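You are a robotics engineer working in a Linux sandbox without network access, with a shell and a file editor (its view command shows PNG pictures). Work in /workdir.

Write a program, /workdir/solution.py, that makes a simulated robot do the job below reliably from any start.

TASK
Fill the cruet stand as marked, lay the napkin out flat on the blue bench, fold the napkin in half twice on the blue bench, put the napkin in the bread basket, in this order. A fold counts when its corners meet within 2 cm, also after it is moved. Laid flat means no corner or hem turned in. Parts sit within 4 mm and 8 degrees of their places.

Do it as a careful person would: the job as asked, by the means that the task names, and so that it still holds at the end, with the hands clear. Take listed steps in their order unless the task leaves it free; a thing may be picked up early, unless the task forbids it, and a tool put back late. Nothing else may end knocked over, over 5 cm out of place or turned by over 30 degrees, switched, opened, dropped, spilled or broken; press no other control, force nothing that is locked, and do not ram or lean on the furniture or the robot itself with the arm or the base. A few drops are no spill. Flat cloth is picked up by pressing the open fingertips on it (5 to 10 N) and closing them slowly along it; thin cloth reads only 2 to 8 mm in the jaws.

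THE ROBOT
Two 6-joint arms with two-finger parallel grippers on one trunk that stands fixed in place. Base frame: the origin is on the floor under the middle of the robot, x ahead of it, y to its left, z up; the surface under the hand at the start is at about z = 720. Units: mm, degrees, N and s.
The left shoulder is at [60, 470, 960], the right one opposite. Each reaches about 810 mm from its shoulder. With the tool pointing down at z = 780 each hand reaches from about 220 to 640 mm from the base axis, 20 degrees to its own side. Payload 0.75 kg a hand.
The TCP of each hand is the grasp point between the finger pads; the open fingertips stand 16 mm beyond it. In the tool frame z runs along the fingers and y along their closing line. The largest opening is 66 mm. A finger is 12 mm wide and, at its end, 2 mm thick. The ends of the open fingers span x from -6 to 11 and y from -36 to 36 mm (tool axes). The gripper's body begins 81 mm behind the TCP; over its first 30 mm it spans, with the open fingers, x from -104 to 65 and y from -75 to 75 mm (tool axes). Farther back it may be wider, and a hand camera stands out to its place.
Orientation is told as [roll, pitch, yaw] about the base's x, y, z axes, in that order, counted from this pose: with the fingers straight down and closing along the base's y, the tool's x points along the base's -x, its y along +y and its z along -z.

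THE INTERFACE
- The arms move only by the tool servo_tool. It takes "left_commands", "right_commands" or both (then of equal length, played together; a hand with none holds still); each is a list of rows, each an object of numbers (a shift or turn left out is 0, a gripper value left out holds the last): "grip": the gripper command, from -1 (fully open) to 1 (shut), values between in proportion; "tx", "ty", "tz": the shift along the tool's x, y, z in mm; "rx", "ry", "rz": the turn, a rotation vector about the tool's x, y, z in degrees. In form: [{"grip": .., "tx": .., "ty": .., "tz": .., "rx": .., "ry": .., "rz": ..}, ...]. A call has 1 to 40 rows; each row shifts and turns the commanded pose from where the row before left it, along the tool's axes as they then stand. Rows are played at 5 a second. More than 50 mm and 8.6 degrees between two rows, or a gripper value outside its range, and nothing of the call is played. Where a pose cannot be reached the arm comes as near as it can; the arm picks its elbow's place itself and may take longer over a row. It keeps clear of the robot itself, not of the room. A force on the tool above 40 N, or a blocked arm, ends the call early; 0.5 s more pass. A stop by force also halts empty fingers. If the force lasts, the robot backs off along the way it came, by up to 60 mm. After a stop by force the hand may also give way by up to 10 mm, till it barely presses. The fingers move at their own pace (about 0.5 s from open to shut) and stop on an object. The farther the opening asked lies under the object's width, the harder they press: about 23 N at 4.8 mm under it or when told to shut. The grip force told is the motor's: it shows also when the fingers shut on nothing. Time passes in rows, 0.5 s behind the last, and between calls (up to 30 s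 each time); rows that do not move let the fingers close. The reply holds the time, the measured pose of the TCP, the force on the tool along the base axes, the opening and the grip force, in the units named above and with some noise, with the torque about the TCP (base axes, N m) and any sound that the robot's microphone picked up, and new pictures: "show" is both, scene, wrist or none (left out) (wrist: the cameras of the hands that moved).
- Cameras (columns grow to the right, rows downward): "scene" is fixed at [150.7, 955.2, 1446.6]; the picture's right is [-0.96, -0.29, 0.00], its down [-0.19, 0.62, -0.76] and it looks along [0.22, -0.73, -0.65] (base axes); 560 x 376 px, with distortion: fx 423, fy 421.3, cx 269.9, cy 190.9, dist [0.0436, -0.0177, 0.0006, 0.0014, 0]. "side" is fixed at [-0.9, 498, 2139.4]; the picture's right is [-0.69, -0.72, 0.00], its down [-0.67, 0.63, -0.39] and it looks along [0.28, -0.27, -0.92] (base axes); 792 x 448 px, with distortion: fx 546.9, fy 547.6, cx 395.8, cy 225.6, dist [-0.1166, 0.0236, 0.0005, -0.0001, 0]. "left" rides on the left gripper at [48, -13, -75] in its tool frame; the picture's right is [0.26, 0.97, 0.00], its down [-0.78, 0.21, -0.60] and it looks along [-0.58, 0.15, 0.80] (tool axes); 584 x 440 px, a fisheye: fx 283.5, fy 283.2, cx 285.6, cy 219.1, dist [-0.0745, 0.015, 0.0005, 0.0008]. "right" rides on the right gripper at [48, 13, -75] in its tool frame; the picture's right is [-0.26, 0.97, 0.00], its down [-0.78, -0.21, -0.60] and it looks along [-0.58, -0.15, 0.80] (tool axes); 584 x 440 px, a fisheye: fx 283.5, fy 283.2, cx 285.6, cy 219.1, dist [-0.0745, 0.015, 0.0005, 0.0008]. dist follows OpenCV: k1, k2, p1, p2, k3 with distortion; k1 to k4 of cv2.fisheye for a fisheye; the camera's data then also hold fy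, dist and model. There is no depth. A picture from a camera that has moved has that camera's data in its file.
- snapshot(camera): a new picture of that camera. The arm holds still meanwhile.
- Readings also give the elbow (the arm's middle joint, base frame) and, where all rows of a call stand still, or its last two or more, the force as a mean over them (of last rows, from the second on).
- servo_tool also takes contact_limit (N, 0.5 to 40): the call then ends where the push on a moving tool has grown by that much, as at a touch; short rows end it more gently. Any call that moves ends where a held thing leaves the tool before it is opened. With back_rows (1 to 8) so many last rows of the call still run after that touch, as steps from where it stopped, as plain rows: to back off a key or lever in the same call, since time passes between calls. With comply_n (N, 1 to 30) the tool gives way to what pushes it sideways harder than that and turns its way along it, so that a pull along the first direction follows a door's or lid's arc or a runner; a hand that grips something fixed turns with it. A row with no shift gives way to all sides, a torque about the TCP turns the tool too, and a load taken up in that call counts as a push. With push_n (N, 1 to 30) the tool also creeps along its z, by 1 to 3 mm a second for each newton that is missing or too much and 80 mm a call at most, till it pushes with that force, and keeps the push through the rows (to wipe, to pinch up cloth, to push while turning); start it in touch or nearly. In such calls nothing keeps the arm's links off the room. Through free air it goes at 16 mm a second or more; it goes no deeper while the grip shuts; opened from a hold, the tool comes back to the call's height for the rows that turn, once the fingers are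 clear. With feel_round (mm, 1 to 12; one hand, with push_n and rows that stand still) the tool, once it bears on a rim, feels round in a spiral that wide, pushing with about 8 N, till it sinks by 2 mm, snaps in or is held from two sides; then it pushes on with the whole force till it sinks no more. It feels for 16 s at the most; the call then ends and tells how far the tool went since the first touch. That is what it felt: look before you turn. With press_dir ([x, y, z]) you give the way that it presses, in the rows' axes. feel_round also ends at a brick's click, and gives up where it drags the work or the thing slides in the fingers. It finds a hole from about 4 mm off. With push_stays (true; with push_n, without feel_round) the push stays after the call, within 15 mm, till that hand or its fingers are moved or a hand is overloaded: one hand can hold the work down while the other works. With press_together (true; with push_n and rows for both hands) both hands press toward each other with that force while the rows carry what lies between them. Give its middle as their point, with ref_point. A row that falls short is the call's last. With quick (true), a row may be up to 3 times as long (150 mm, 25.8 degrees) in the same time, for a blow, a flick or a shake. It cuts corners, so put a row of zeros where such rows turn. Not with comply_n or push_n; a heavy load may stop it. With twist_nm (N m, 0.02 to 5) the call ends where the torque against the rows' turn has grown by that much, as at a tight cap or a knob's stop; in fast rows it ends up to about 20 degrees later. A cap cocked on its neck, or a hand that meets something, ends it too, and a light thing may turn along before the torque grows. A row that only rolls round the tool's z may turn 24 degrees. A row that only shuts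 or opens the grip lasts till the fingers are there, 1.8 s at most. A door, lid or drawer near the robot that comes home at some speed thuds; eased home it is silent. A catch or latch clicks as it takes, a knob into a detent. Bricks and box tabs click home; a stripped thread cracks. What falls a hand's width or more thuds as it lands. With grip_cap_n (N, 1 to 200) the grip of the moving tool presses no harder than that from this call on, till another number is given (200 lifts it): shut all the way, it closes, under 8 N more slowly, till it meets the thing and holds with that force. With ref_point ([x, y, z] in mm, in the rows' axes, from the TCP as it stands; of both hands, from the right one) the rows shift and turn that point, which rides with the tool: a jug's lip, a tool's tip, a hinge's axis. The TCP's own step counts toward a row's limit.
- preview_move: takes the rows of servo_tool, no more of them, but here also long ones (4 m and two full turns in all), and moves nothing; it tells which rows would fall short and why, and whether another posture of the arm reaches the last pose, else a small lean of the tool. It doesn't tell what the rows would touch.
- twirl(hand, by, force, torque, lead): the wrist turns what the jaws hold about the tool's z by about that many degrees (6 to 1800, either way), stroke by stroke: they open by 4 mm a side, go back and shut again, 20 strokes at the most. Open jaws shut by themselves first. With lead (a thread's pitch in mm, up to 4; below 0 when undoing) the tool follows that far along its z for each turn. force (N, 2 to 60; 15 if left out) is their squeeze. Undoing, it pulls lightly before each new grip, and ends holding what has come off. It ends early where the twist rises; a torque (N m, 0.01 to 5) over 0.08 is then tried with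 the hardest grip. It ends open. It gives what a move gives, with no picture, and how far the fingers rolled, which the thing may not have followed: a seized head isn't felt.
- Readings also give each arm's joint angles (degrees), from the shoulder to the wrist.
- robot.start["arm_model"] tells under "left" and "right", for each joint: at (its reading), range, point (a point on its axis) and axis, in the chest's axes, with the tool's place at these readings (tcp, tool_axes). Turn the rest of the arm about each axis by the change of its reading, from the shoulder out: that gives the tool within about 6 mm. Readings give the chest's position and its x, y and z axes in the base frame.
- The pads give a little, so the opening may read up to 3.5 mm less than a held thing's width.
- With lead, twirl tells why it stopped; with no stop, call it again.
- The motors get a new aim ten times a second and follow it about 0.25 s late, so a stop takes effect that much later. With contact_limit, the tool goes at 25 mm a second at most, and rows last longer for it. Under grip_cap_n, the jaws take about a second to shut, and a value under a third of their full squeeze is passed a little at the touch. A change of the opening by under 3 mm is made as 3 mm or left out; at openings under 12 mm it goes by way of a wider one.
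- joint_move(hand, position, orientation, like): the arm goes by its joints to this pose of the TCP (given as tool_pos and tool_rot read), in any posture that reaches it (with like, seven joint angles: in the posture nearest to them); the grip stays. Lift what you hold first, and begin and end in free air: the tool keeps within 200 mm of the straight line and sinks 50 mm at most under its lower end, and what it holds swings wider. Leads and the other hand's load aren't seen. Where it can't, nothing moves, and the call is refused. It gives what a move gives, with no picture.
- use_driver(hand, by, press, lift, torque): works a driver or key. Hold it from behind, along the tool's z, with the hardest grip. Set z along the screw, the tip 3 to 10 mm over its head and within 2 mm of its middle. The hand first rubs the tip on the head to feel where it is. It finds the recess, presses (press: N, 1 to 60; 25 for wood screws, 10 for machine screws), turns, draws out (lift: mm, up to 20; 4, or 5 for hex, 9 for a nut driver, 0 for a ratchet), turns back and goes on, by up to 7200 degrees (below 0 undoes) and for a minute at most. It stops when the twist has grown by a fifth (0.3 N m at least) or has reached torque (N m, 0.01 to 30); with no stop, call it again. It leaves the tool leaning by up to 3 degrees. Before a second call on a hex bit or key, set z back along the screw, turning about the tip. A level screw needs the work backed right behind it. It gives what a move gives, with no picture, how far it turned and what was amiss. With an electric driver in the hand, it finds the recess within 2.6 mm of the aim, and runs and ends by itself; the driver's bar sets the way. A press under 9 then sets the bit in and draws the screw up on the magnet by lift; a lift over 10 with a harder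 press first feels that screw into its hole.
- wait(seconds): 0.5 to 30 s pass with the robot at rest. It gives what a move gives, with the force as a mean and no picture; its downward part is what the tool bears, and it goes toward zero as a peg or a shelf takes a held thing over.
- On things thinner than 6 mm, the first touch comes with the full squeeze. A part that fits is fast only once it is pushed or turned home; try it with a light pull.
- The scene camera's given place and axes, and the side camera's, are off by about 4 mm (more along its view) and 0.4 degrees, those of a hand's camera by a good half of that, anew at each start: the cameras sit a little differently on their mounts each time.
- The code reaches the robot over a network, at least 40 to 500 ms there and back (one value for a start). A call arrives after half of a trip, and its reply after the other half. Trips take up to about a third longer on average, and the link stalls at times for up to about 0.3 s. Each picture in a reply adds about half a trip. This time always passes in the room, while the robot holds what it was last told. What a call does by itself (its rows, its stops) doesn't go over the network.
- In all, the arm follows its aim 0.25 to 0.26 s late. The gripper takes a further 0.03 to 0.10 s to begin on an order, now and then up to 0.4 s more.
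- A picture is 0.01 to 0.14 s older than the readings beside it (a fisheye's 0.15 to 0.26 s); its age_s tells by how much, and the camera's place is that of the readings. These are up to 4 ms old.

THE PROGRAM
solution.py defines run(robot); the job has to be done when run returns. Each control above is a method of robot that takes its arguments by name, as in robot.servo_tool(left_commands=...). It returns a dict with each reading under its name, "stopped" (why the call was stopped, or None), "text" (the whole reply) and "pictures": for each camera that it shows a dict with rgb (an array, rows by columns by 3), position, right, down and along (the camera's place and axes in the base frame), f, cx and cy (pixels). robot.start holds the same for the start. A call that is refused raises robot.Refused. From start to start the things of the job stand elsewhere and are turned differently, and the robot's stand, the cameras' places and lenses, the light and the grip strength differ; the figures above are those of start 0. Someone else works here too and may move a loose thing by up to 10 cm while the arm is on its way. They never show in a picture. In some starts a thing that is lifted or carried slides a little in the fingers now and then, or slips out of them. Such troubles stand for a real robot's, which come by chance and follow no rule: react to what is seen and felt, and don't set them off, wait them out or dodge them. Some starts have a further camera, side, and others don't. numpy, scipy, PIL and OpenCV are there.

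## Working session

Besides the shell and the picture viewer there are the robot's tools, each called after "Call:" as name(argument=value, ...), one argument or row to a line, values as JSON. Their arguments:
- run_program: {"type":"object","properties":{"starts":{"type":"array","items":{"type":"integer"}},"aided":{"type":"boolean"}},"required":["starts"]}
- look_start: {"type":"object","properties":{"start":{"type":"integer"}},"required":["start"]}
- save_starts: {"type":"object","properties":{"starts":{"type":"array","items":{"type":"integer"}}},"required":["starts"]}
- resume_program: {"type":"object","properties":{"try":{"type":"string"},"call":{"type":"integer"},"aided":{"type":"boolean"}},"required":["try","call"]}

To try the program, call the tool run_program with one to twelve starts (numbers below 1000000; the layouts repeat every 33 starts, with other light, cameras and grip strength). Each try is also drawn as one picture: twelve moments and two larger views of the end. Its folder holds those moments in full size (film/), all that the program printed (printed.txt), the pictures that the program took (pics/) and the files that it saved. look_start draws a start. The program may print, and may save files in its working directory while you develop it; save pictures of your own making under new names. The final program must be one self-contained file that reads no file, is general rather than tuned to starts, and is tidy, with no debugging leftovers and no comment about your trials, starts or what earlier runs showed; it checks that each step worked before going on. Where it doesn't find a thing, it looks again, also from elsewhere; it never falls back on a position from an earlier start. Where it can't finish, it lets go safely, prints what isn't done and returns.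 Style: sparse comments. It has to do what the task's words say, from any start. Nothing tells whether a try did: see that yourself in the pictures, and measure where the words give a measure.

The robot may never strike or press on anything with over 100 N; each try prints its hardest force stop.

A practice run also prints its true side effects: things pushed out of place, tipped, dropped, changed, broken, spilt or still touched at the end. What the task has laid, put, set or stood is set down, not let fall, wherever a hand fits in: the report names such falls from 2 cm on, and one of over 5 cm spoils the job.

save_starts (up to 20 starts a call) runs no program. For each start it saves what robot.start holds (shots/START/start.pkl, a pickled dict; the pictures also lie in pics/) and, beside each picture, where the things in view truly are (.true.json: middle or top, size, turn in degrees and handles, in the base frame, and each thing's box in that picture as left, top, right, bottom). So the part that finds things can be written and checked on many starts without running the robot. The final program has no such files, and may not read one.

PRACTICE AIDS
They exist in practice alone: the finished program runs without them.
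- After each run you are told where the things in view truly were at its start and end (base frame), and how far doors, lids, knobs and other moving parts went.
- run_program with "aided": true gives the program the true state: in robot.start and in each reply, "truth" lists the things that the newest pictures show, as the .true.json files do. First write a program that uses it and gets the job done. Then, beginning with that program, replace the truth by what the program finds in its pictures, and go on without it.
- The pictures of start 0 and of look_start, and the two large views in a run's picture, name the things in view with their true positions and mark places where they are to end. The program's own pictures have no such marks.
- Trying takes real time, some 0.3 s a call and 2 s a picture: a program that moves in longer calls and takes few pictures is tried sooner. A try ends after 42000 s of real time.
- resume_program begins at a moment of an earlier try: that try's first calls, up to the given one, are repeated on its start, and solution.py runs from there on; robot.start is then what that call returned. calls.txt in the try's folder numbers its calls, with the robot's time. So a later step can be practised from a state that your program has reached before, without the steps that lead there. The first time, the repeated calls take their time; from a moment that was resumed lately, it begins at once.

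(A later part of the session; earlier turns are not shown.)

```bash
cd /workdir/dev; cat parts/40_things.py; cat parts/50_survey.py
```

```text
# ---------------------------------------------------------------- seeing the cruets, the ledge and the basket

# Colours are ranges of log(red / green), log(blue / green) and log(green), counted from the bench's colour.
BLUE = ((-0.09, 0.09), (-0.07, 0.1), (-0.9, 0.5))
WOOD = ((0.24, 0.62), (-0.95, -0.28), (-0.7, 0.5))
CORK = ((0.26, 0.45), (-0.62, -0.33), (-0.15, 0.5))
METAL = ((0.12, 0.28), (-0.26, -0.09), (-0.45, 0.6))
GREY = ((0.11, 0.37), (-0.36, -0.08))
FLASK = ((24.5, 72), (20.5, 82), (15.5, 90), (11.5, 126))


class Cruet:
    """steps: radii and the heights they reach to; wall: how high its outside is a plain cylinder.

    body and top are its colours; lit is the body's colour where that faces upward.
    """

    def __init__(self, name, steps, wall, body, top, lit=None):
        self.name, self.steps, self.wall, self.body, self.top, self.lit = name, steps, wall, body, top, lit or body
        self.radius, self.height = steps[0][0], steps[-1][1]
        self.taper = [(64, 25), (93, 10)] if self.height > 100 else [(57, 17), (64, 12), (70, 4)]
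        self.well = np.r_[WELLS[name][:2], 0]

    def radii(self, heights):
        return np.interp(heights, *zip(*[(0, self.radius)] + self.taper))

    def rings(self, foot, axis=UP, more=0):
        """Points on two rings around each step."""
        across = unit(np.cross(axis, [0.6, 0.0, -0.8]))
        ring = circle(12) @ [across, np.cross(axis, across), axis]
        bottoms = [0] + [top for _, top in self.steps]
        return np.array([np.vstack([foot + (radius + more) * ring + z * axis for z in (bottom - more, top + more)])
                         for (radius, top), bottom in zip(self.steps, bottoms)])


CRUETS = [Cruet("oil flask", FLASK, 63, ((0.08, 0.28), (-3, -0.42), (-0.7, 0.5)), CORK),
          Cruet("vinegar flask", FLASK, 63, ((0.4, 3), (-0.2, 0.3), (-2.2, -0.4)), CORK),
          Cruet("toothpick pot", ((16.5, 52), (12, 66)), 50, ((-0.6, -0.11), (0.13, 0.6), (-2.2, 0)),
                ((0.3, 0.65), (-0.75, -0.18), (-2.2, -0.25)), ((-0.6, -0.04), (0.1, 0.6), (-2.2, 0.3))),
          Cruet("salt shaker", ((16.5, 64),), 56, METAL, METAL, GREY + ((0.05, 1),)),
          Cruet("pepper shaker", ((16.5, 64),), 56, ((-0.1, 0.17), (-0.12, 0.12), (-2, -0.7)),
                METAL, GREY + ((-2, -0.3),))]


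def tones(view):
    if not hasattr(view, "tones"):
        logs = np.log(smooth(view, 0.6) + 12)
        pixels = view.project(at_height(Grid((220, -500), (700, 700), 10).points, BENCH_Z))
        values = sample(logs, pixels)[sample(blind(view), pixels, 1) == 0]
        blue = values[(values[:, 2] - values[:, 0] > 0.2) & (values[:, 1] > 4)]
        red, green, blue = np.moveaxis(logs - (np.median(blue, 0) if len(blue) else [4.95, 5.1, 5.25]), -1, 0)
        view.tones = np.stack([red - green, blue - green, green], -1).astype(np.float16)
    return view.tones


def likeness(view, colour):
    low, high = np.float32(colour).T
    values = tones(view).astype(np.float32)
    return np.clip(0.5 + np.minimum(values - low, high - values) / np.float32([0.06, 0.08, 0.25]), 0, 1).min(-1)


def upright_scores(cruet, views, feet):
    """How well the colours in the pictures agree with the cruet standing at each of these places."""
    radius, total, count = cruet.radius, 0, 0
    for view in views:
        near = unit(at_height(view.position - feet, 0))
        side = np.cross(UP, near)
        body = [feet + radius * (0.8 * near + a * side) + z * cruet.wall * UP for z in (0.15, 0.7) for a in (-0.6, 0.6)]
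        around = [feet + (radius + 7) * way + z * UP for way, z in ((side, 25), (-side, 25), (near, 0))]
        top = [feet + 5 * way + (cruet.height - 1) * UP for way in (side, -side)]
        pixels = view.project(np.array(body + around + top))
        shown = sample(blind(view), pixels, 1).max(0) == 0
        own, cap = sample(likeness(view, cruet.body), pixels[:7]), sample(likeness(view, cruet.top), pixels[7:])
        weight = shown * np.minimum(1, (450 / norm(view.position - feet)) ** 2)
        total += weight * (own[:4].mean(0) - own[4:].mean(0)) * (0.3 + 0.7 * cap.mean(0))
        count += weight
    return total / (count + 0.1 * np.sqrt(len(views)))


def spot(cruet, views, room, low, high, step=5.0):
    """Where the cruet stands on the bench, or None."""
    feet = at_height(Grid(low, high, step).points, BENCH_Z)
    scores = upright_scores(cruet, views, feet)
    scores *= ((room.before_ledge(feet) > cruet.radius - 8) & (feet[..., 0] > room.front)
               & (from_block(feet, room.stand, STAND_HALF, STAND_TOP) > cruet.radius - 8))
    scores[norm(feet - room.doubtful.get(cruet, 0)) < 40] *= 0.5
    best, found = 0.06, None
    for _ in range(3):
        cell = np.unravel_index(np.argmax(scores), scores.shape)
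        if scores[cell] > 0.1:
            near = sorted(views, key=lambda view: norm(view.position - feet[cell]))[:7]
            foot, share = fit_cruet(cruet, near, feet[cell])
            if share > 0.5 and scores[cell] * share ** 2 > best:
                best, found = scores[cell] * share ** 2, foot
        scores[norm(feet - feet[cell]) < 30] = 0
    return found


def confirm(cruet, view, room, known):
    """Where the cruet stands, if its colours or its outline show near its known place."""
    found = spot(cruet, [view], room, known[:2] - 12, known[:2] + 13, 3)
    if found is None:
        foot, share = fit_cruet(cruet, [view], known)
        return foot if share > 0.75 and norm(foot - known) < 7 else None
    return found


def fit_cruet(cruet, views, foot, reaches=(6, 4, 3, 2)):
    """Fits an upright cruet's place and seeming radius to its outline; also tells what share of that was found."""
    images, masks = [smooth(view, 0.6) for view in views], [blind(view, 3) for view in views]
    heights = np.linspace(3, cruet.wall - 12, 14)
    fit, share = np.zeros(3), 0
    shifted = lambda points, normals, x: points + np.r_[x[:2], 0] + x[2] * normals
    for reach in reaches:
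        edges, shown = [], 0
        for view, image, mask in zip(views, images, masks):
            eye = (view.position - foot - fit)[:2]
            graze = np.degrees(np.arccos(min(cruet.radius / norm(eye), 0.9)))
            ways = np.r_[[-graze] * 14, [graze] * 14, np.linspace(-graze, graze, 16)]
            normals = at_height(toward(heading(eye) + ways).T, 0)
            points = foot + cruet.radius * normals + np.r_[heights, heights, np.zeros(16)][:, None] * UP
            wall = (np.arange(len(ways)) < 28)[:, None]
            pixels, across = edge_normals(view, shifted(points, normals, fit),
                                          np.where(wall, UP, np.cross(UP, normals)),
                                          np.where(wall, normals, normals - UP))
            found, step = nearest_edges(image, pixels, across, reach, norm)
            free = sample(mask, pixels, 1) == 0
            good, shown = free & (step > 4), shown + free.sum()
            edges.append((view, points[good], normals[good], found[good], across[good]))
        if sum(len(edge[1]) for edge in edges) < 12:
            return foot, 0

        def misfit(x):
            return np.concatenate([np.sum((view.project(shifted(points, normals, x)) - found) * across, 1)
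                                   for view, points, normals, found, across in edges] + [x / [6, 6, 2]])

        result = least_squares(misfit, fit, loss="cauchy", f_scale=reach / 4, max_nfev=12)
        fit, share = result.x, (np.abs(result.fun[:-3]) < max(1, reach / 2)).sum() / max(shown, 24)
    return foot + np.r_[fit[:2], 0], share


def pose_scores(cruet, colour, views, feet, axes):
    """For any feet and axes: whether the pictures show the colour on the body and not around it, and a cap."""
    heights = np.linspace(4, cruet.height - 18, 5)
    levels, total, count = list(zip(heights, cruet.radii(heights))), 0, 0
    for view in views:
        eye = unit(view.position - feet)
        side, slant = unit(np.cross(axes, eye)), np.abs(np.sum(eye * axes, -1, keepdims=True))
        near, ahead = np.cross(side, axes), np.cross(eye, side)
        at = lambda z, radius, a: feet + z * axes + radius * (a * side + np.sqrt(1 - a * a) * near)
        body = [at(z, radius, a) for z, radius in levels for a in (-0.75, 0, 0.75)]
        around = [at(z, radius + 4, a) for z, radius in levels[::2] for a in (-1, 1)]
        around += [feet - (cruet.radius * slant + 4) * ahead + a * side for a in (-8, 0, 8)]
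        cap = [at(cruet.height - z, 10, a) for z in (4, 9) for a in (-0.5, 0.5)]
        pixels = view.project(np.array(body + around + cap + [feet + cruet.height * axes + (10 * slant + 8) * ahead]))
        own, tone = sample(likeness(view, colour), pixels[:24]), sample(tones(view).astype(np.float32), pixels)
        unlike = lambda other, scale: np.minimum(norm((tone[24:28] - other) / scale), 1)
        capped = np.minimum(unlike(np.median(tone[:15], 0), [0.2, 0.25, 0.5]), unlike(tone[28], [0.2, 0.25, 1.5]))
        capped = np.mean(capped * (0.5 + 0.5 * sample(likeness(view, cruet.top[:2] + ((-3, 3),)), pixels[24:28])), 0)
        weight = (sample(blind(view), pixels, 1).max(0) == 0) * np.minimum(1, (400 / norm(view.position - feet)) ** 2)
        total += weight * np.maximum(own[:15].mean(0) - own[15:].mean(0), 0) * (0.2 + 0.8 * capped)
        count += weight
    return total / (count + 0.1 * np.sqrt(len(views)))


def spot_lying(cruet, views, room, low, high):
    """The foot and the axis of the cruet where it seems to lie on its side, and how well that fits."""
    grid = Grid(low, high, 5.0)
    middles = at_height(grid.points, BENCH_Z + cruet.radius)
    likely = from_above(views, grid, BENCH_Z + cruet.radius, cruet.lit)[0]
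    likely = (cv2.blur(likely, (5, 5)) - cv2.blur(likely, (21, 21))) * (
        (room.before_ledge(middles) > 8) & (middles[..., 0] > room.front + 10)
        & (from_block(middles, room.stand, STAND_HALF, STAND_TOP) > 8))
    middles = middles.reshape(-1, 3)[np.argsort(-likely.ravel())[:300]]
    headings = np.arange(0, 360, 15.0)
    for _ in range(2):
        axes = at_height(toward(headings).T, 0)
        scores = pose_scores(cruet, cruet.lit, views, middles[:, None] - cruet.wall / 2 * axes, axes)
        place, way = np.unravel_index(np.argmax(scores), scores.shape)
        weights = np.maximum(scores - 0.93 * scores.max(), 0) + 1e-12
        weights *= (norm(middles - middles[place]) < 12)[:, None] * (axes @ axes[way] > 0.9)
        middle, axis = weights.sum(1) @ middles / weights.sum(), unit(weights.sum(0) @ axes)
        middles = middle + at_height(Grid((-9, -9), (9.1, 9.1), 1.5).points, 0).reshape(-1, 3)
        headings = heading(axis) + np.r_[-15:16:3, 165:196:3]
    return middle - cruet.wall / 2 * axis, axis, scores.max()


def bands(cruet, view, foot, axis):
    """How the colour changes up the near side of a cruet, each half millimetre."""
    heights = np.arange(cruet.wall - 25, cruet.height - 5 + 10 * (cruet.height < 100), 0.5)
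    radii = cruet.radii(heights)
    near = unit(np.cross(axis, np.cross(view.position - foot, axis)))
    ways = np.array([turn(angle * axis) @ near for angle in range(-40, 41, 4)])
    points = foot + heights[:, None, None] * axis + radii[:, None, None] * ways
    colours = sample(np.log(smooth(view, 1.0) + 20), view.project(points))
    return np.median(colours[2:] - colours[:-2], 1)


def band_shift(before, after):
    """By how many millimetres the bands have moved, and how well they then agree."""
    part = lambda bands, k: unit(bands[max(0, k):len(bands) + min(0, k)].ravel())
    agree = [part(before, k) @ part(after, -k) for k in range(-24, 25)]
    return np.argmax(agree) / 2 - 12, max(agree)


def from_above(views, grid, z, colour):
    """How like a colour each cell of a level looks, averaged over the pictures that show it, and their number."""
    total = count = 0
    for view in views:
        pixels = view.project(at_height(grid.points, z))
        shown = sample(blind(view), pixels, 1) == 0
        total, count = total + shown * sample(likeness(view, colour), pixels), count + shown
    return (total / np.maximum(count, 1)).astype(np.float32), count


def find_ledge(views):
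    """Where the blue top ends, as x at y = 0 and its slope along y."""
    grid = Grid((560, -400), (860, 600), 2.0)
    blue, count = from_above(views, grid, BENCH_Z, BLUE)
    best = (0, None)
    for slope, x in itertools.product(np.linspace(-0.04, 0.04, 9), np.arange(600, 830, 2.0)):
        ys = grid.points[0, ::4, 1]
        points = np.stack([x + slope * ys + np.array([[-5], [5]]), [ys, ys]], -1)
        near, far = grid.read(blue, points) * (grid.read(np.float32(count > 0), points).min(0) == 1)
        best = max(best, ((near - far).sum(), (x, slope)), key=lambda entry: entry[0])
    return best[1] if best[0] > 20 else None


def find_basket(views, around):
    """The basket's [x, y, yaw], from its rim."""
    grid = Grid(around - 330, around + 330, 2.0)
    wood, count = from_above(views, grid, BASKET_RIM - 3, WOOD)
    seen, best = np.float32(count > 0), (0.8, None)
    for yaw in np.arange(-44, 45, 2.0):
        local = np.abs((np.stack(np.indices((185, 185)), -1) - 92) * 2.0 @ about_z(yaw)[:2, :2]) - (BASKET_HALF - 40)
        beyond = outside(local[..., 0], local[..., 1]) - 40
        rim, outer = np.float32((beyond < 0) & (beyond > -12)), np.float32((beyond > 0) & (beyond < 12))
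        mean = lambda weight: (cv2.matchTemplate(wood, weight, cv2.TM_CCORR)
                               / np.maximum(cv2.matchTemplate(seen, weight, cv2.TM_CCORR), 0.6 * weight.sum()))
        score = 1.5 * (mean(rim) - mean(outer))
        cell = np.unravel_index(np.argmax(score), score.shape)
        best = max(best, (score[cell], np.r_[grid.point(np.array(cell) + 92), yaw]), key=lambda entry: entry[0])
    return best[1]


# ---------------------------------------------------------------- looking around

def camera_on_tool(arm):
    """The hand camera's place, and the middle of its free field of view, in the tool frame."""
    return np.array([48.0, -13.0 * arm.side, -75.0]), unit([-0.2, 0.05 * arm.side, 0.98])


def viewpoint(arm, target, yaw, slant, distance):
    """The pose from which the hand's camera sees the target along a ray that leans toward yaw."""
    place, ray = camera_on_tool(arm)
    angles = np.array([0.0, 11.5 - slant, yaw])
    return np.r_[np.asarray(target) - tool_axes(angles) @ (place + distance * ray), angles]


def aimed(arm, wrist, target, roll):
    """The pose with the wrist at this point and the camera on the target, rolled about its line of sight."""
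    place, axes = camera_on_tool(arm)[0] + [0, 0, arm.hand], TOOL_DOWN
    for _ in range(8):
        line = unit(target - wrist - axes @ place)
        yaw = heading((target - wrist)[:2])
        level = about_z(yaw) @ about_y(11.5 - np.degrees(np.arctan2(line[:2] @ toward(yaw), -line[2])))
        axes = turn(roll * line) @ level @ TOOL_DOWN
    return np.r_[wrist + arm.hand * axes[:, 2], tool_angles(axes)]


def in_reach(arm, poses, spare=8):
    return all(arm.posture(pose)[1] > spare for pose in np.atleast_2d(poses))


class Survey:
    """Finds the things and calibrates the arms on the stand."""

    def __init__(self, rig):
        self.rig, self.calibration = rig, Calibration(rig.arms)
        self.room = Room(self.calibration)

    def parking(self, arm):
        return np.array([380, arm.side * 520, 1080, 0, 0, 0.0])

    def go(self, arm, pose, width=None, floor=930):
        """To a pose by a way that leads over everything on the bench."""
        route = [pose]
        if arm.goal[2] < floor - 5:
            route.insert(0, within_reach(arm, raised(arm.goal, floor - arm.goal[2]), 3))
        if pose[2] < floor - 5:
            route.insert(-1, within_reach(arm, raised(pose, floor - pose[2]), 3))
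        self.rig.travel({arm: route}, 220, width and {arm: grip_for(width)})

    def park(self, arm):
        self.go(arm, self.parking(arm))

    def see(self, arm, pose):
        self.go(arm, pose, 66, 910)
        return self.rig.look(arm)

    def see_stand(self, view, around=None):
        around = self.room.stand if around is None else around
        sighting = sight_stand(view, around, self.room.hidden(view, stand=around))
        if sighting:
            self.calibration.add(sighting)
        return sighting

    def find_stand(self, around=None):
        left, around = self.rig.left, self.room.stand if around is None else around
        places = [(320, 330), (320, 130), (320, 530), (500, 330), (500, 130), (500, 530)]
        for x, y in ([] if around is None else [np.maximum(around[:2], (300, 0))]) + places:
            view = self.see(left, within_reach(left, viewpoint(left, [x, y, STAND_TOP], 0, 11.5 + (x - 320) / 12, 400)))
            if self.see_stand(view, around):
                return view
        raise Unfinished("the cruet stand was not found")

    def calibrate(self, arm, poses, wanted):
        """Sees the stand in several postures."""
        views, seen = [], 0
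        for pose in poses:
            if seen < wanted and in_reach(arm, pose, 8):
                views.append(self.see(arm, pose))
                seen += self.see_stand(views[-1]) is not None
        if seen < 4:
            raise Unfinished("the %s hand could not see the cruet stand" % arm.name)
        return views

    def middle(self):
        return on_stand(self.calibration.stand, np.zeros(3))

    def near_poses(self, arm):
        for yaw, slant, distance in [(80, 30, 300), (140, 15, 280), (20, 0, 270), (-60, 35, 320), (-120, 25, 300),
                                     (-170, 35, 380), (-90, 5, 270), (-30, 20, 300), (40, 20, 300)]:
            options = [viewpoint(arm, self.middle(), yaw, slant + more, distance + farther)
                       for farther in range(0, 301, 30) for more in (0, 8, 16, 24, -10)]
            yield from [pose for pose in options if in_reach(arm, pose, 15) and pose[2] > 915 and pose[0] > 215][:1]

    def far_poses(self, arm):
        for azimuth, radius, z, roll in [(62, 540, 1130, 0), (68, 560, 1080, 40), (52, 560, 1090, 30),
                                         (45, 550, 1080, -25), (55, 500, 1170, -45), (66, 560, 1070, -30),
                                         (66, 500, 1200, 20), (56, 570, 1060, 0), (60, 530, 1140, 45)]:
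            wrist = np.r_[arm.shoulder[:2] + radius * toward(azimuth), z]
            yield aimed(arm, wrist, self.middle(), roll)

    def overview(self, arm, target):
        line = target[:2] - arm.shoulder[:2]
        radius = np.clip(norm(line) - 200, 220, 510)
        wrist = arm.shoulder + np.r_[radius * unit(line), min(330, np.sqrt(580 ** 2 - radius ** 2))]
        aim = arm.shoulder[:2] + max(norm(line) - 50, radius + 30) * unit(line)
        return aimed(arm, wrist, at_height(aim, BENCH_Z), 0)

    def sweep(self, shift=0):
        """Pictures of the bench around the stand."""
        left, views = self.rig.left, []
        for x, across, yaw in [(400, 160, 30), (560, 130, 0), (620, -130, -15), (450, -170, -45)]:
            target = [x - shift / 2, self.room.stand[1] + across + np.sign(across) * shift, BENCH_Z]
            pose = viewpoint(left, target, yaw + shift / 4, 28, 400)
            views.append(self.see(left, within_reach(left, np.r_[max(pose[0], 290), pose[1:]])))
        return views

    def see_basket(self):
        right, room = self.rig.right, self.room
        views = []
        for target in ([] if room.basket is None else [room.basket[:2]]) + [
                np.array([x, room.stand[1] + across]) for x, across in ((380, -580), (420, -440), (360, -720))]:
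            views.append(self.see(right, self.overview(right, target)))
            found = find_basket(views[-2:], target)
            if found is not None:
                room.basket = found
                return views
        raise Unfinished("the bread basket was not found")

    def begin(self):
        """Calibrates both arms and finds the stand, the ledge and the basket; returns the left hand's pictures."""
        (left, right), room = self.rig.arms, self.room
        self.park(right)
        views = [self.find_stand()]
        views += self.calibrate(left, self.near_poses(left), 7)
        for _ in range(3):
            places = len(self.calibration.places)
            self.park(left)
            self.calibrate(right, self.far_poses(right), 6)
            self.park(right)
            views.append(self.find_stand())
            if len(self.calibration.places) == places:
                break
            self.calibration.forget(right)
        views = [view.update() for view in views]
        for shift in (0, 80):
            views += self.sweep(shift)
            room.ledge = room.ledge or find_ledge(views[-4:] + self.see_basket())
            if room.ledge:
                self.park(right)
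                return views
        raise Unfinished("the end of the bench was not found")


def within_reach(arm, pose, spare=10):
    """The pose, drawn toward the shoulder as far as needed."""
    inward = np.r_[unit(arm.shoulder[:2] - pose[:2]), np.zeros(4)]
    for back in range(0, 300, 10):
        if in_reach(arm, pose + back * inward, spare):
            return pose + back * inward
    return pose
```

```bash
cd /workdir/dev; cat parts/60_napkin.py; cat k36.py; cat k37.py
```

```text
# ---------------------------------------------------------------- seeing the napkin

SIDE = 330.0
BLUNT = 29.0  # a tip that is wider than this is turned in
CHECK = 29.3  # the period of the checks; the napkin's midlines are borders between stripes


def hues(rgb):
    """Redness against green, and warmth against blue."""
    r, g, b = np.moveaxis(rgb, -1, 0) + 4
    return (r - g) / (r + g), (r - b) / (r + b), (g - b) / (g + b)


def spread_out(values, known, sigma):
    """Fills a raster from its known cells."""
    known = known.astype(np.float32)
    blur = lambda image: cv2.GaussianBlur(image, (0, 0), sigma)
    return (blur(values * known) + 1e-3 * np.median(values[known > 0])) / (blur(known) + 1e-3)


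def cleaned(mask, radius):
    closed = cv2.morphologyEx(mask.astype(np.uint8), cv2.MORPH_CLOSE, disc(2))
    return cv2.morphologyEx(closed, cv2.MORPH_OPEN, disc(radius))


def cloth_in(view, grid, room, z):
    """For each cell: whether this picture shows cloth there, and whether it shows the cell at all."""
    points = at_height(grid.points, z)
    pixels = view.project(points)
    rgb = sample(smooth(view, 0.5), pixels)
    hidden = room.hidden(view, 4)
    paint_hull(hidden, view, on_stand(room.stand, box_surface((-85, 85), (-70, 70), (-26, 0), 200)))
    shown = (sample(hidden, pixels, 1) == 0) & (room.before_ledge(points) > 6) & (points[..., 0] > room.front + 3)
    red, warm, yellow = hues(rgb)
    checks = shown & (red > 0.24) & (yellow < 0.4 * red) & (rgb[..., 0] > 45)
    checks = cv2.morphologyEx(checks.astype(np.uint8), cv2.MORPH_OPEN, disc(2 / grid.step))
    if checks.sum() * grid.step ** 2 < 200:
        return np.zeros(grid.shape, bool), shown, red
    distance = ndimage.distance_transform_edt(checks == 0) * grid.step
    near = shown & (distance < 18) & (warm > -0.08)
    whites = near & (red < np.percentile(red[near], 25))
    white, tint = np.median(warm[whites]), np.median(yellow[whites])
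    bench = spread_out(warm, shown & (distance > 30) & (warm < white - 0.03), 12 / grid.step)
    cloth = shown & (distance < 45) & (warm > (white + bench) / 2) & (yellow < tint + 0.06 + 0.3 * np.maximum(red, 0))
    return cloth, shown, red


class Corner:
    """A tip of the outline; trueness tells how well it and its checks match a flat corner of the napkin."""

    def __init__(self, napkin, index):
        outline = napkin.outline
        self.tip = outline[index]
        near = napkin.inner[norm(napkin.inner - self.tip) < 55]
        self.inward = heading(near.mean(0) - self.tip)
        self.opening = len(near) * 9 / (np.pi * 55 ** 2) * 360
        fits = [self.match(napkin, self.inward + turned) for turned in range(-16, 17, 4)]
        self.trueness, point, inward = max(fits, key=lambda fit: fit[0])
        if self.trueness > 0.55:
            self.tip, self.inward = point, inward

    def match(self, napkin, inward):
        axes = np.array([toward(inward - 45), toward(inward + 45)])
        steps = np.arange(-27, 80, 2.0)
        points = self.tip + np.stack(np.meshgrid(steps, steps, indexing="ij"), -1) @ axes
        cloth, red = (napkin.grid.read(image, points) for image in (napkin.mask.astype(np.float32), napkin.red))
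        u, v = np.meshgrid(*[np.arange(-15, 64, 2.0)] * 2, indexing="ij")
        inside = ((u > 0) & (v > 0)).astype(np.float32)
        total = lambda image, weight: cv2.matchTemplate(image, weight.astype(np.float32), cv2.TM_CCORR)
        wrong = (inside.sum() - total(cloth, inside) + total(cloth, 1 - inside)) / inside.sum()
        spread = np.sqrt(np.maximum(total(red ** 2, inside) - total(red, inside) ** 2 / inside.sum(), 1e-3))
        stripes = [inside * np.sin(2 * np.pi * (w - SIDE / 2) / CHECK) for w in (u, v)]
        checks = sum(np.abs(total(red, wave / norm(wave.ravel()))) for wave in stripes) / spread / np.sqrt(2)
        score = checks - 2 * wrong
        cell = np.array(np.unravel_index(np.argmax(score), score.shape))
        return score.max(), self.tip + (2 * cell - 12) @ axes, inward


class Napkin:
    """The napkin's outline on the bench, from pictures taken at different places."""

    def __init__(self, views, room, z=BENCH_Z + 3):
        self.grid = grid = Grid((150, -560), (780, 480), 1.0)
        self.views = views  # dev
        masks, shown, reds = map(np.array, zip(*(cloth_in(view, grid, room, z) for view in views)))
        self.sights, self.masks, self.eyes = list(zip(reds, shown)), masks, np.array([view.position for view in views])
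        mask = cleaned(masks.any(0) & (masks | ~shown).all(0), 2)
        contours = cv2.findContours(mask, cv2.RETR_EXTERNAL, cv2.CHAIN_APPROX_NONE)[0]
        self.area = max(map(cv2.contourArea, contours), default=0)
        if self.area:
            contour = max(contours, key=cv2.contourArea)
            self.mask = cv2.drawContours(np.zeros_like(mask), [contour], 0, 1, -1)
            self.outline = grid.point(contour[:, 0, ::-1])
            self.inner = grid.points[::3, ::3][self.mask[::3, ::3] > 0]
            self.middle = self.inner.mean(0)
            nearness = shown / np.array([norm(at_height(grid.points, z) - view.position) ** 6 for view in views])
            self.red = ((reds * nearness).sum(0) / (nearness.sum(0) + 1e-30)).astype(np.float32)

    def corners(self):
        kernel = disc(28).astype(np.float32)
        filled = self.grid.read(cv2.filter2D(self.mask.astype(np.float32), -1, kernel / kernel.sum()), self.outline)
        tips = (filled < 0.42) & (filled <= ndimage.minimum_filter1d(filled, 61, mode="wrap"))
        return [Corner(self, index) for index in np.flatnonzero(tips & ~np.roll(tips, 1))]

    def frame(self):
        """The corners of the four straight lines that bound the outline best, counterclockwise."""
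        box = cv2.boxPoints(cv2.minAreaRect(self.outline.astype(np.float32))).astype(float)
        box = box[np.argsort([heading(point - self.middle) for point in box])]
        for _ in range(3):
            lines = []
            for a, b in zip(box, np.roll(box, -1, 0)):
                along, across = (self.outline - a) @ unit(b - a), (self.outline - a) @ toward(heading(b - a) + 90)
                near = (np.abs(along - norm(b - a) / 2) < norm(b - a) / 2 - 15) & (np.abs(across) < 30)
                if near.sum() < 20:
                    return box
                *way, x, y = cv2.fitLine(self.outline[near].astype(np.float32), cv2.DIST_L2, 0, 0.01, 0.01).ravel()
                lines.append([way[1], -way[0], way[0] * y - way[1] * x])
            meets = np.cross(np.roll(lines, 1, 0), lines)
            box = meets[:, :2] / meets[:, 2:]
        return box

    @property
    def upright(self):
        """The frame's corners: far left, near left, near right, far right."""
        return np.roll(self.frame, -np.argmax(self.frame @ [1, 1]), 0)

    @property
    def sides(self):
        return norm(np.roll(self.frame, -1, 0) - self.frame)

    def stripe_way(self, about):
        """The direction of the stripes that run near a given one."""
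        core = cv2.erode(self.mask, disc(10))[::3, ::3] > 0
        angles = heading(about) + np.arange(-7, 7.1, 0.2)
        strength = np.zeros(len(angles))
        for red, shown in self.sights:
            used = core & shown[::3, ::3]
            points, values = self.grid.points[::3, ::3][used], red[::3, ::3][used]
            bands = (points @ toward(heading(about) + 90) // (2 * CHECK)).astype(int)
            waves = np.exp(2j * np.pi / CHECK * points @ toward(angles + 90))
            for band in np.unique(bands):
                strength += np.abs((values[bands == band] - values.mean()) @ waves[bands == band])
        return toward(angles[np.argmax(strength)])

    def shear(self):
        """By how many degrees the weave is out of square; positive where the frame's first corner is acute."""
        a, b, c, d = self.frame
        return np.degrees(np.arcsin(self.stripe_way(b - a + c - d) @ self.stripe_way(d - a + c - b)))

    def tips(self):
        """For each corner of the frame: the outline's farthest point, the way into the cloth, and how blunt it is."""
        tips = []
        for corner, before, after in zip(self.frame, np.roll(self.frame, 1, 0), np.roll(self.frame, -1, 0)):
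            inward = unit(unit(before - corner) + unit(after - corner))
            depth = self.outline @ inward
            front = self.outline[depth < depth.min() + 5]
            across = front @ toward(heading(inward) + 90)
            middle = (front[np.argmin(across)] + front[np.argmax(across)]) / 2
            tips.append((middle + (depth.min() - middle @ inward) * inward, inward, np.ptp(across)))
        return tips

    @property
    def tip_gaps(self):
        return norm(self.outline[:, None] - self.frame).min(0)

    @property
    def dents(self):
        """How far the outline strays inside and outside its frame."""
        frame = self.frame.astype(np.float32)
        depths = [cv2.pointPolygonTest(frame, tuple(map(float, point)), True) for point in self.outline[::3]]
        return max(depths), -min(depths)

    def tucks(self, least, most):
        """The tips of a nearly open napkin that are so blunt."""
        return [tip for tip in self.tips if least <= tip[2] < most] if self.area > 0.65 * SIDE ** 2 else []

    def is_open(self):
        """Whether all four tips show, though there may be rucks."""
        return (self.area > 0.88 * SIDE ** 2 and self.sides.min() > SIDE - 45 and not self.tucks(BLUNT, 999)
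                and max(self.dents) < 20)

    def is_flat(self):
        return (self.is_open() and self.area > 0.975 * SIDE ** 2 and self.sides.min() > SIDE - 15
                and self.tip_gaps.max() < 15 and max(self.dents) < 14 and abs(self.shear) < 2)

    def drawn_in(self, tip, axes):
        """How far a tip falls short of the point where its hems meet."""
        outline = (self.outline - tip) @ axes
        hems = [np.median(np.r_[outline[(np.abs(outline[:, 1 - k] - 50) < 20) & (outline[:, k] < 20), k], 0])
                for k in (0, 1)]
        return ((outline - hems) @ toward(45)).min()

    def rise(self, tip, axes):
        """How high a tip stands, by how its outline shifts against the checks between two pictures."""
        local, ways = (self.grid.points - tip) @ axes, toward(np.linspace(10, 80, 5))
        inner, near = (np.abs(local - 45).max(-1) < 30) & self.masks.all(0), np.abs(local - 15).max(-1) < 45
        if inner.sum() < 900:
            return 0
        waves = [(red[inner] - red[inner].mean()) @ np.exp(2j * np.pi * local[inner] / CHECK) for red, _ in self.sights]
        pinks = self.masks & [red > np.percentile(red[inner], (10, 50)).mean() for red, _ in self.sights]
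        first, second = ((local[near & (cleaned(pink, 1) > 0)] @ ways).min(0) for pink in pinks)
        shifts = second - first - CHECK / (2 * np.pi) * np.angle(waves[1] / waves[0]) @ ways
        slopes = np.diff((tip - self.eyes[:, :2]) / (self.eyes[:, 2:] - BENCH_Z), axis=0)[0] @ axes @ ways
        height = shifts @ slopes / (slopes @ slopes)
        return height if height < 20 else 0  # more is glare on the bench

    def curl(self, tip, inward):
        axes = toward(heading(inward) + np.array([-45, 45]))
        return max(self.drawn_in(tip, axes), 1.6 * self.rise(tip, axes))

    def end_widths(self):
        """How wide a strip that runs away from the robot is near its two ends."""
        _, _, near, far = self.upright
        along, across = (self.inner - near) @ unit(far - near), (self.outline - near) @ toward(heading(far - near) + 90)
        places = (self.outline - near) @ unit(far - near)
        return np.array([np.ptp(across[np.abs(places - end) < 40]) for end in (along.min(), along.max())])

    def is_strip(self):
        """Whether it lies folded once, lengthwise away from the robot, with no layer standing out."""
        left, _, right, _ = norm(np.roll(self.upright, -1, 0) - self.upright)
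        return (self.area > 0.45 * SIDE ** 2 and min(left, right) > SIDE - 18 and self.end_widths().max() < 175
                and self.tip_gaps.max() < 18 and max(self.dents) < 14)

    def is_square(self):
        return (self.area > 0.215 * SIDE ** 2 and self.sides.max() < 186 and self.tip_gaps.max() < 20
                and max(self.dents) < 16)

    def weave(self):
        """Of a flat napkin: whether the stripes just beyond and just left of its middle are red (1) or white."""
        far_left, near_left, near_right, far_right = self.upright
        shares = np.linspace(0.05, 0.95, 120)
        right, left = (near + shares[:, None, None] * (far - near)
                       for near, far in ((near_right, far_right), (near_left, far_left)))
        red = self.grid.read(self.red, right + shares[:, None] * (left - right))
        return np.sign(np.array([red.mean(1), red.mean(0)]) @ np.sin(2 * np.pi * (shares - 0.5) * SIDE / CHECK))

    def layers(self, corner, axes, signs, size=36):
        """A stack's outer corner, and how far along two axes the checks put its top layer's corner inside that."""
        local = (self.grid.points[self.mask > 0] - corner) @ axes.T
        local = local[np.abs(local - 10).max(1) < 32]
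        if len(local) < 400:
            raise Mishap("the napkin's corner was not found")
        outer = corner + np.percentile(local, 2, 0) @ axes
        steps = np.arange(-10, 24 + size)
        cells = np.stack(np.meshgrid(steps, steps, indexing="ij"), -1)
        stripe = np.tanh(3 * np.sin(2 * np.pi * (SIDE / 2 - np.arange(size) - 0.5) / CHECK))
        checks = np.outer(1.6 + signs[0] * stripe, 1.6 + signs[1] * stripe).astype(np.float32)
        fits = []
        for first, second in itertools.product(range(-12, 13, 4), repeat=2):
            skew = np.array([toward(first), toward(90 + second)])
            patch = self.grid.read(self.red, outer + cells @ skew @ axes)
            score = cv2.matchTemplate(patch, checks, cv2.TM_CCOEFF_NORMED)
            score -= 0.004 * np.indices(score.shape).sum(0)
            cell = np.unravel_index(np.argmax(score), score.shape)
            fits.append((score[cell], cells[cell] @ skew))
        print("layers", outer.round(1), max(fits, key=lambda fit: fit[0]))
        return outer, np.maximum(max(fits, key=lambda fit: fit[0])[1], 0)

    def stripes(self, point, way):
        """The stripes that cross a line through a point, as a wave's amplitude and phase there."""
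        along, across = np.arange(-58, 58.1, 2.0), np.arange(-12, 18, 2.0)
        inward = toward(heading(way) + 90)
        inward *= np.sign(inward @ (self.middle - point))
        profile = self.grid.read(self.red, point + along[:, None, None] * way + across[:, None] * inward).mean(1)
        return np.sum((profile - profile.mean()) * np.hanning(len(along)) * np.exp(2j * np.pi * along / CHECK))

    def midline(self, insets, most):
        """Points on the line that halves the napkin, inside its left and its right edge, told by the checks."""
        first = np.argmax(self.frame[:, 1] + np.roll(self.frame[:, 1], -1))
        a, b, c, d = np.roll(self.frame, -first, 0)
        ends, ways = np.array([a + b, c + d]) / 2, unit(np.array([b - a, c - d]))
        points = ends + np.c_[insets] * unit(ends[::-1] - ends)
        waves = np.array([self.stripes(point, way) for point, way in zip(points, ways)])
        shifts = np.angle(waves * -1j * np.sign(waves.sum().imag)) / (2 * np.pi) * CHECK
        print("midline", shifts, np.abs(waves))
        return points + np.clip(shifts, -most, most)[:, None] * ways
from devkit import *
import json
class Fake:
    def __init__(s,st): s.start=st
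rows={}
for d in sorted(glob.glob('/workdir/shots/*'),key=lambda d:int(d.split('/')[-1])):
    st=pickle.load(open(d+'/start.pkl','rb')); g=Rig(Fake(st)); v=View(st['pictures']['left'],g.left)
    Tr={t['name']:t for t in json.load(open(d+'/pics/000_left.true.json'))['things']}
    cs=[(c,at_height(Tr[c.name]['centre'][:2],720),np.array(Tr[c.name]['box'],float)) for c in CRUETS if 'box' in Tr.get(c.name,())]
    def mis(x):
        out=[x[3:]/8]
        for c,f,b in cs:
            p=v.project(np.vstack(c.rings(f)),(v.position+x[3:],turn(x[:3])@v.axes)); out.append(np.r_[p.min(0),p.max(0)]-b)
        return np.concatenate(out)
    if len(cs)<2: continue
    x=least_squares(mis,np.zeros(6),loss='soft_l1').x; v.position,v.axes=v.position+x[3:],turn(x[:3])@v.axes
    rgb=smooth(v,.6); bl=blind(v); r={}
    def col(P):
        px=v.project(np.array(P)); ok=sample(bl,px,1)==0
        return np.median(sample(rgb,px)[ok],0) if ok.mean()>.9 or ok.sum()>20 else None
    px=v.project(at_height(Grid((220,-500),(700,700),10).points,720)); val=sample(rgb,px)[sample(bl,px,1)==0]; L=np.log(val+12); r['bench']=np.median(val[(L[:,2]-L[:,0]>.2)&(L[:,1]>4)],0)
    if 'cruet stand' in Tr: t=Tr['cruet stand']; r['wood']=col(on_stand(np.r_[t['centre'][:2],t['yaw']],box_surface((-75,75),(-60,60),(0,0),10)))
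    for c,f,b in cs:
        near=unit(at_height(v.position-f,0)); side=np.cross(UP,near)
        r[c.name[:3]]=col([f+c.radius*(.8*near+a*side)+z*c.wall*UP for z in(.15,.4,.7) for a in(-.6,0,.6)]) if norm((v.position-f)[:2])>130 else None
        r[c.name[:3]+'T']=col([f+5*w+(c.height-1)*UP for w in(side,-side,near,-near)])
    rows[int(d.split('/')[-1])]=dict(col=r,view=v,feet={c.name:f for c,f,b in cs})
    v.arm=copy.copy(v.arm)
pickle.dump(rows,open('k36.pkl','wb'))
from devkit import *
R=pickle.load(open('k36.pkl','rb'))
def tone(c,b): r,g,bl=np.log(c+12)-np.log(b+12); return r-g,bl-g,g
K=['wood','oil','vin','too','tooT','sal','salT','pep','oilT']
print('      bench       ',''.join('%-14s'%k for k in K))
for n,r in sorted(R.items(),key=lambda e:tone(e[1]['col']['wood'],e[1]['col']['bench'])[1] if e[1]['col'].get('wood') is not None else 0):
    c=r['col']; print('%4d'%n,'%3d %3d %3d |'%tuple(c['bench']),''.join(('%3d%4d%5d |'%tuple(100*np.array(tone(c[k],c['bench'])))) if c.get(k) is not None else ' '*13+'|' for k in K))
```

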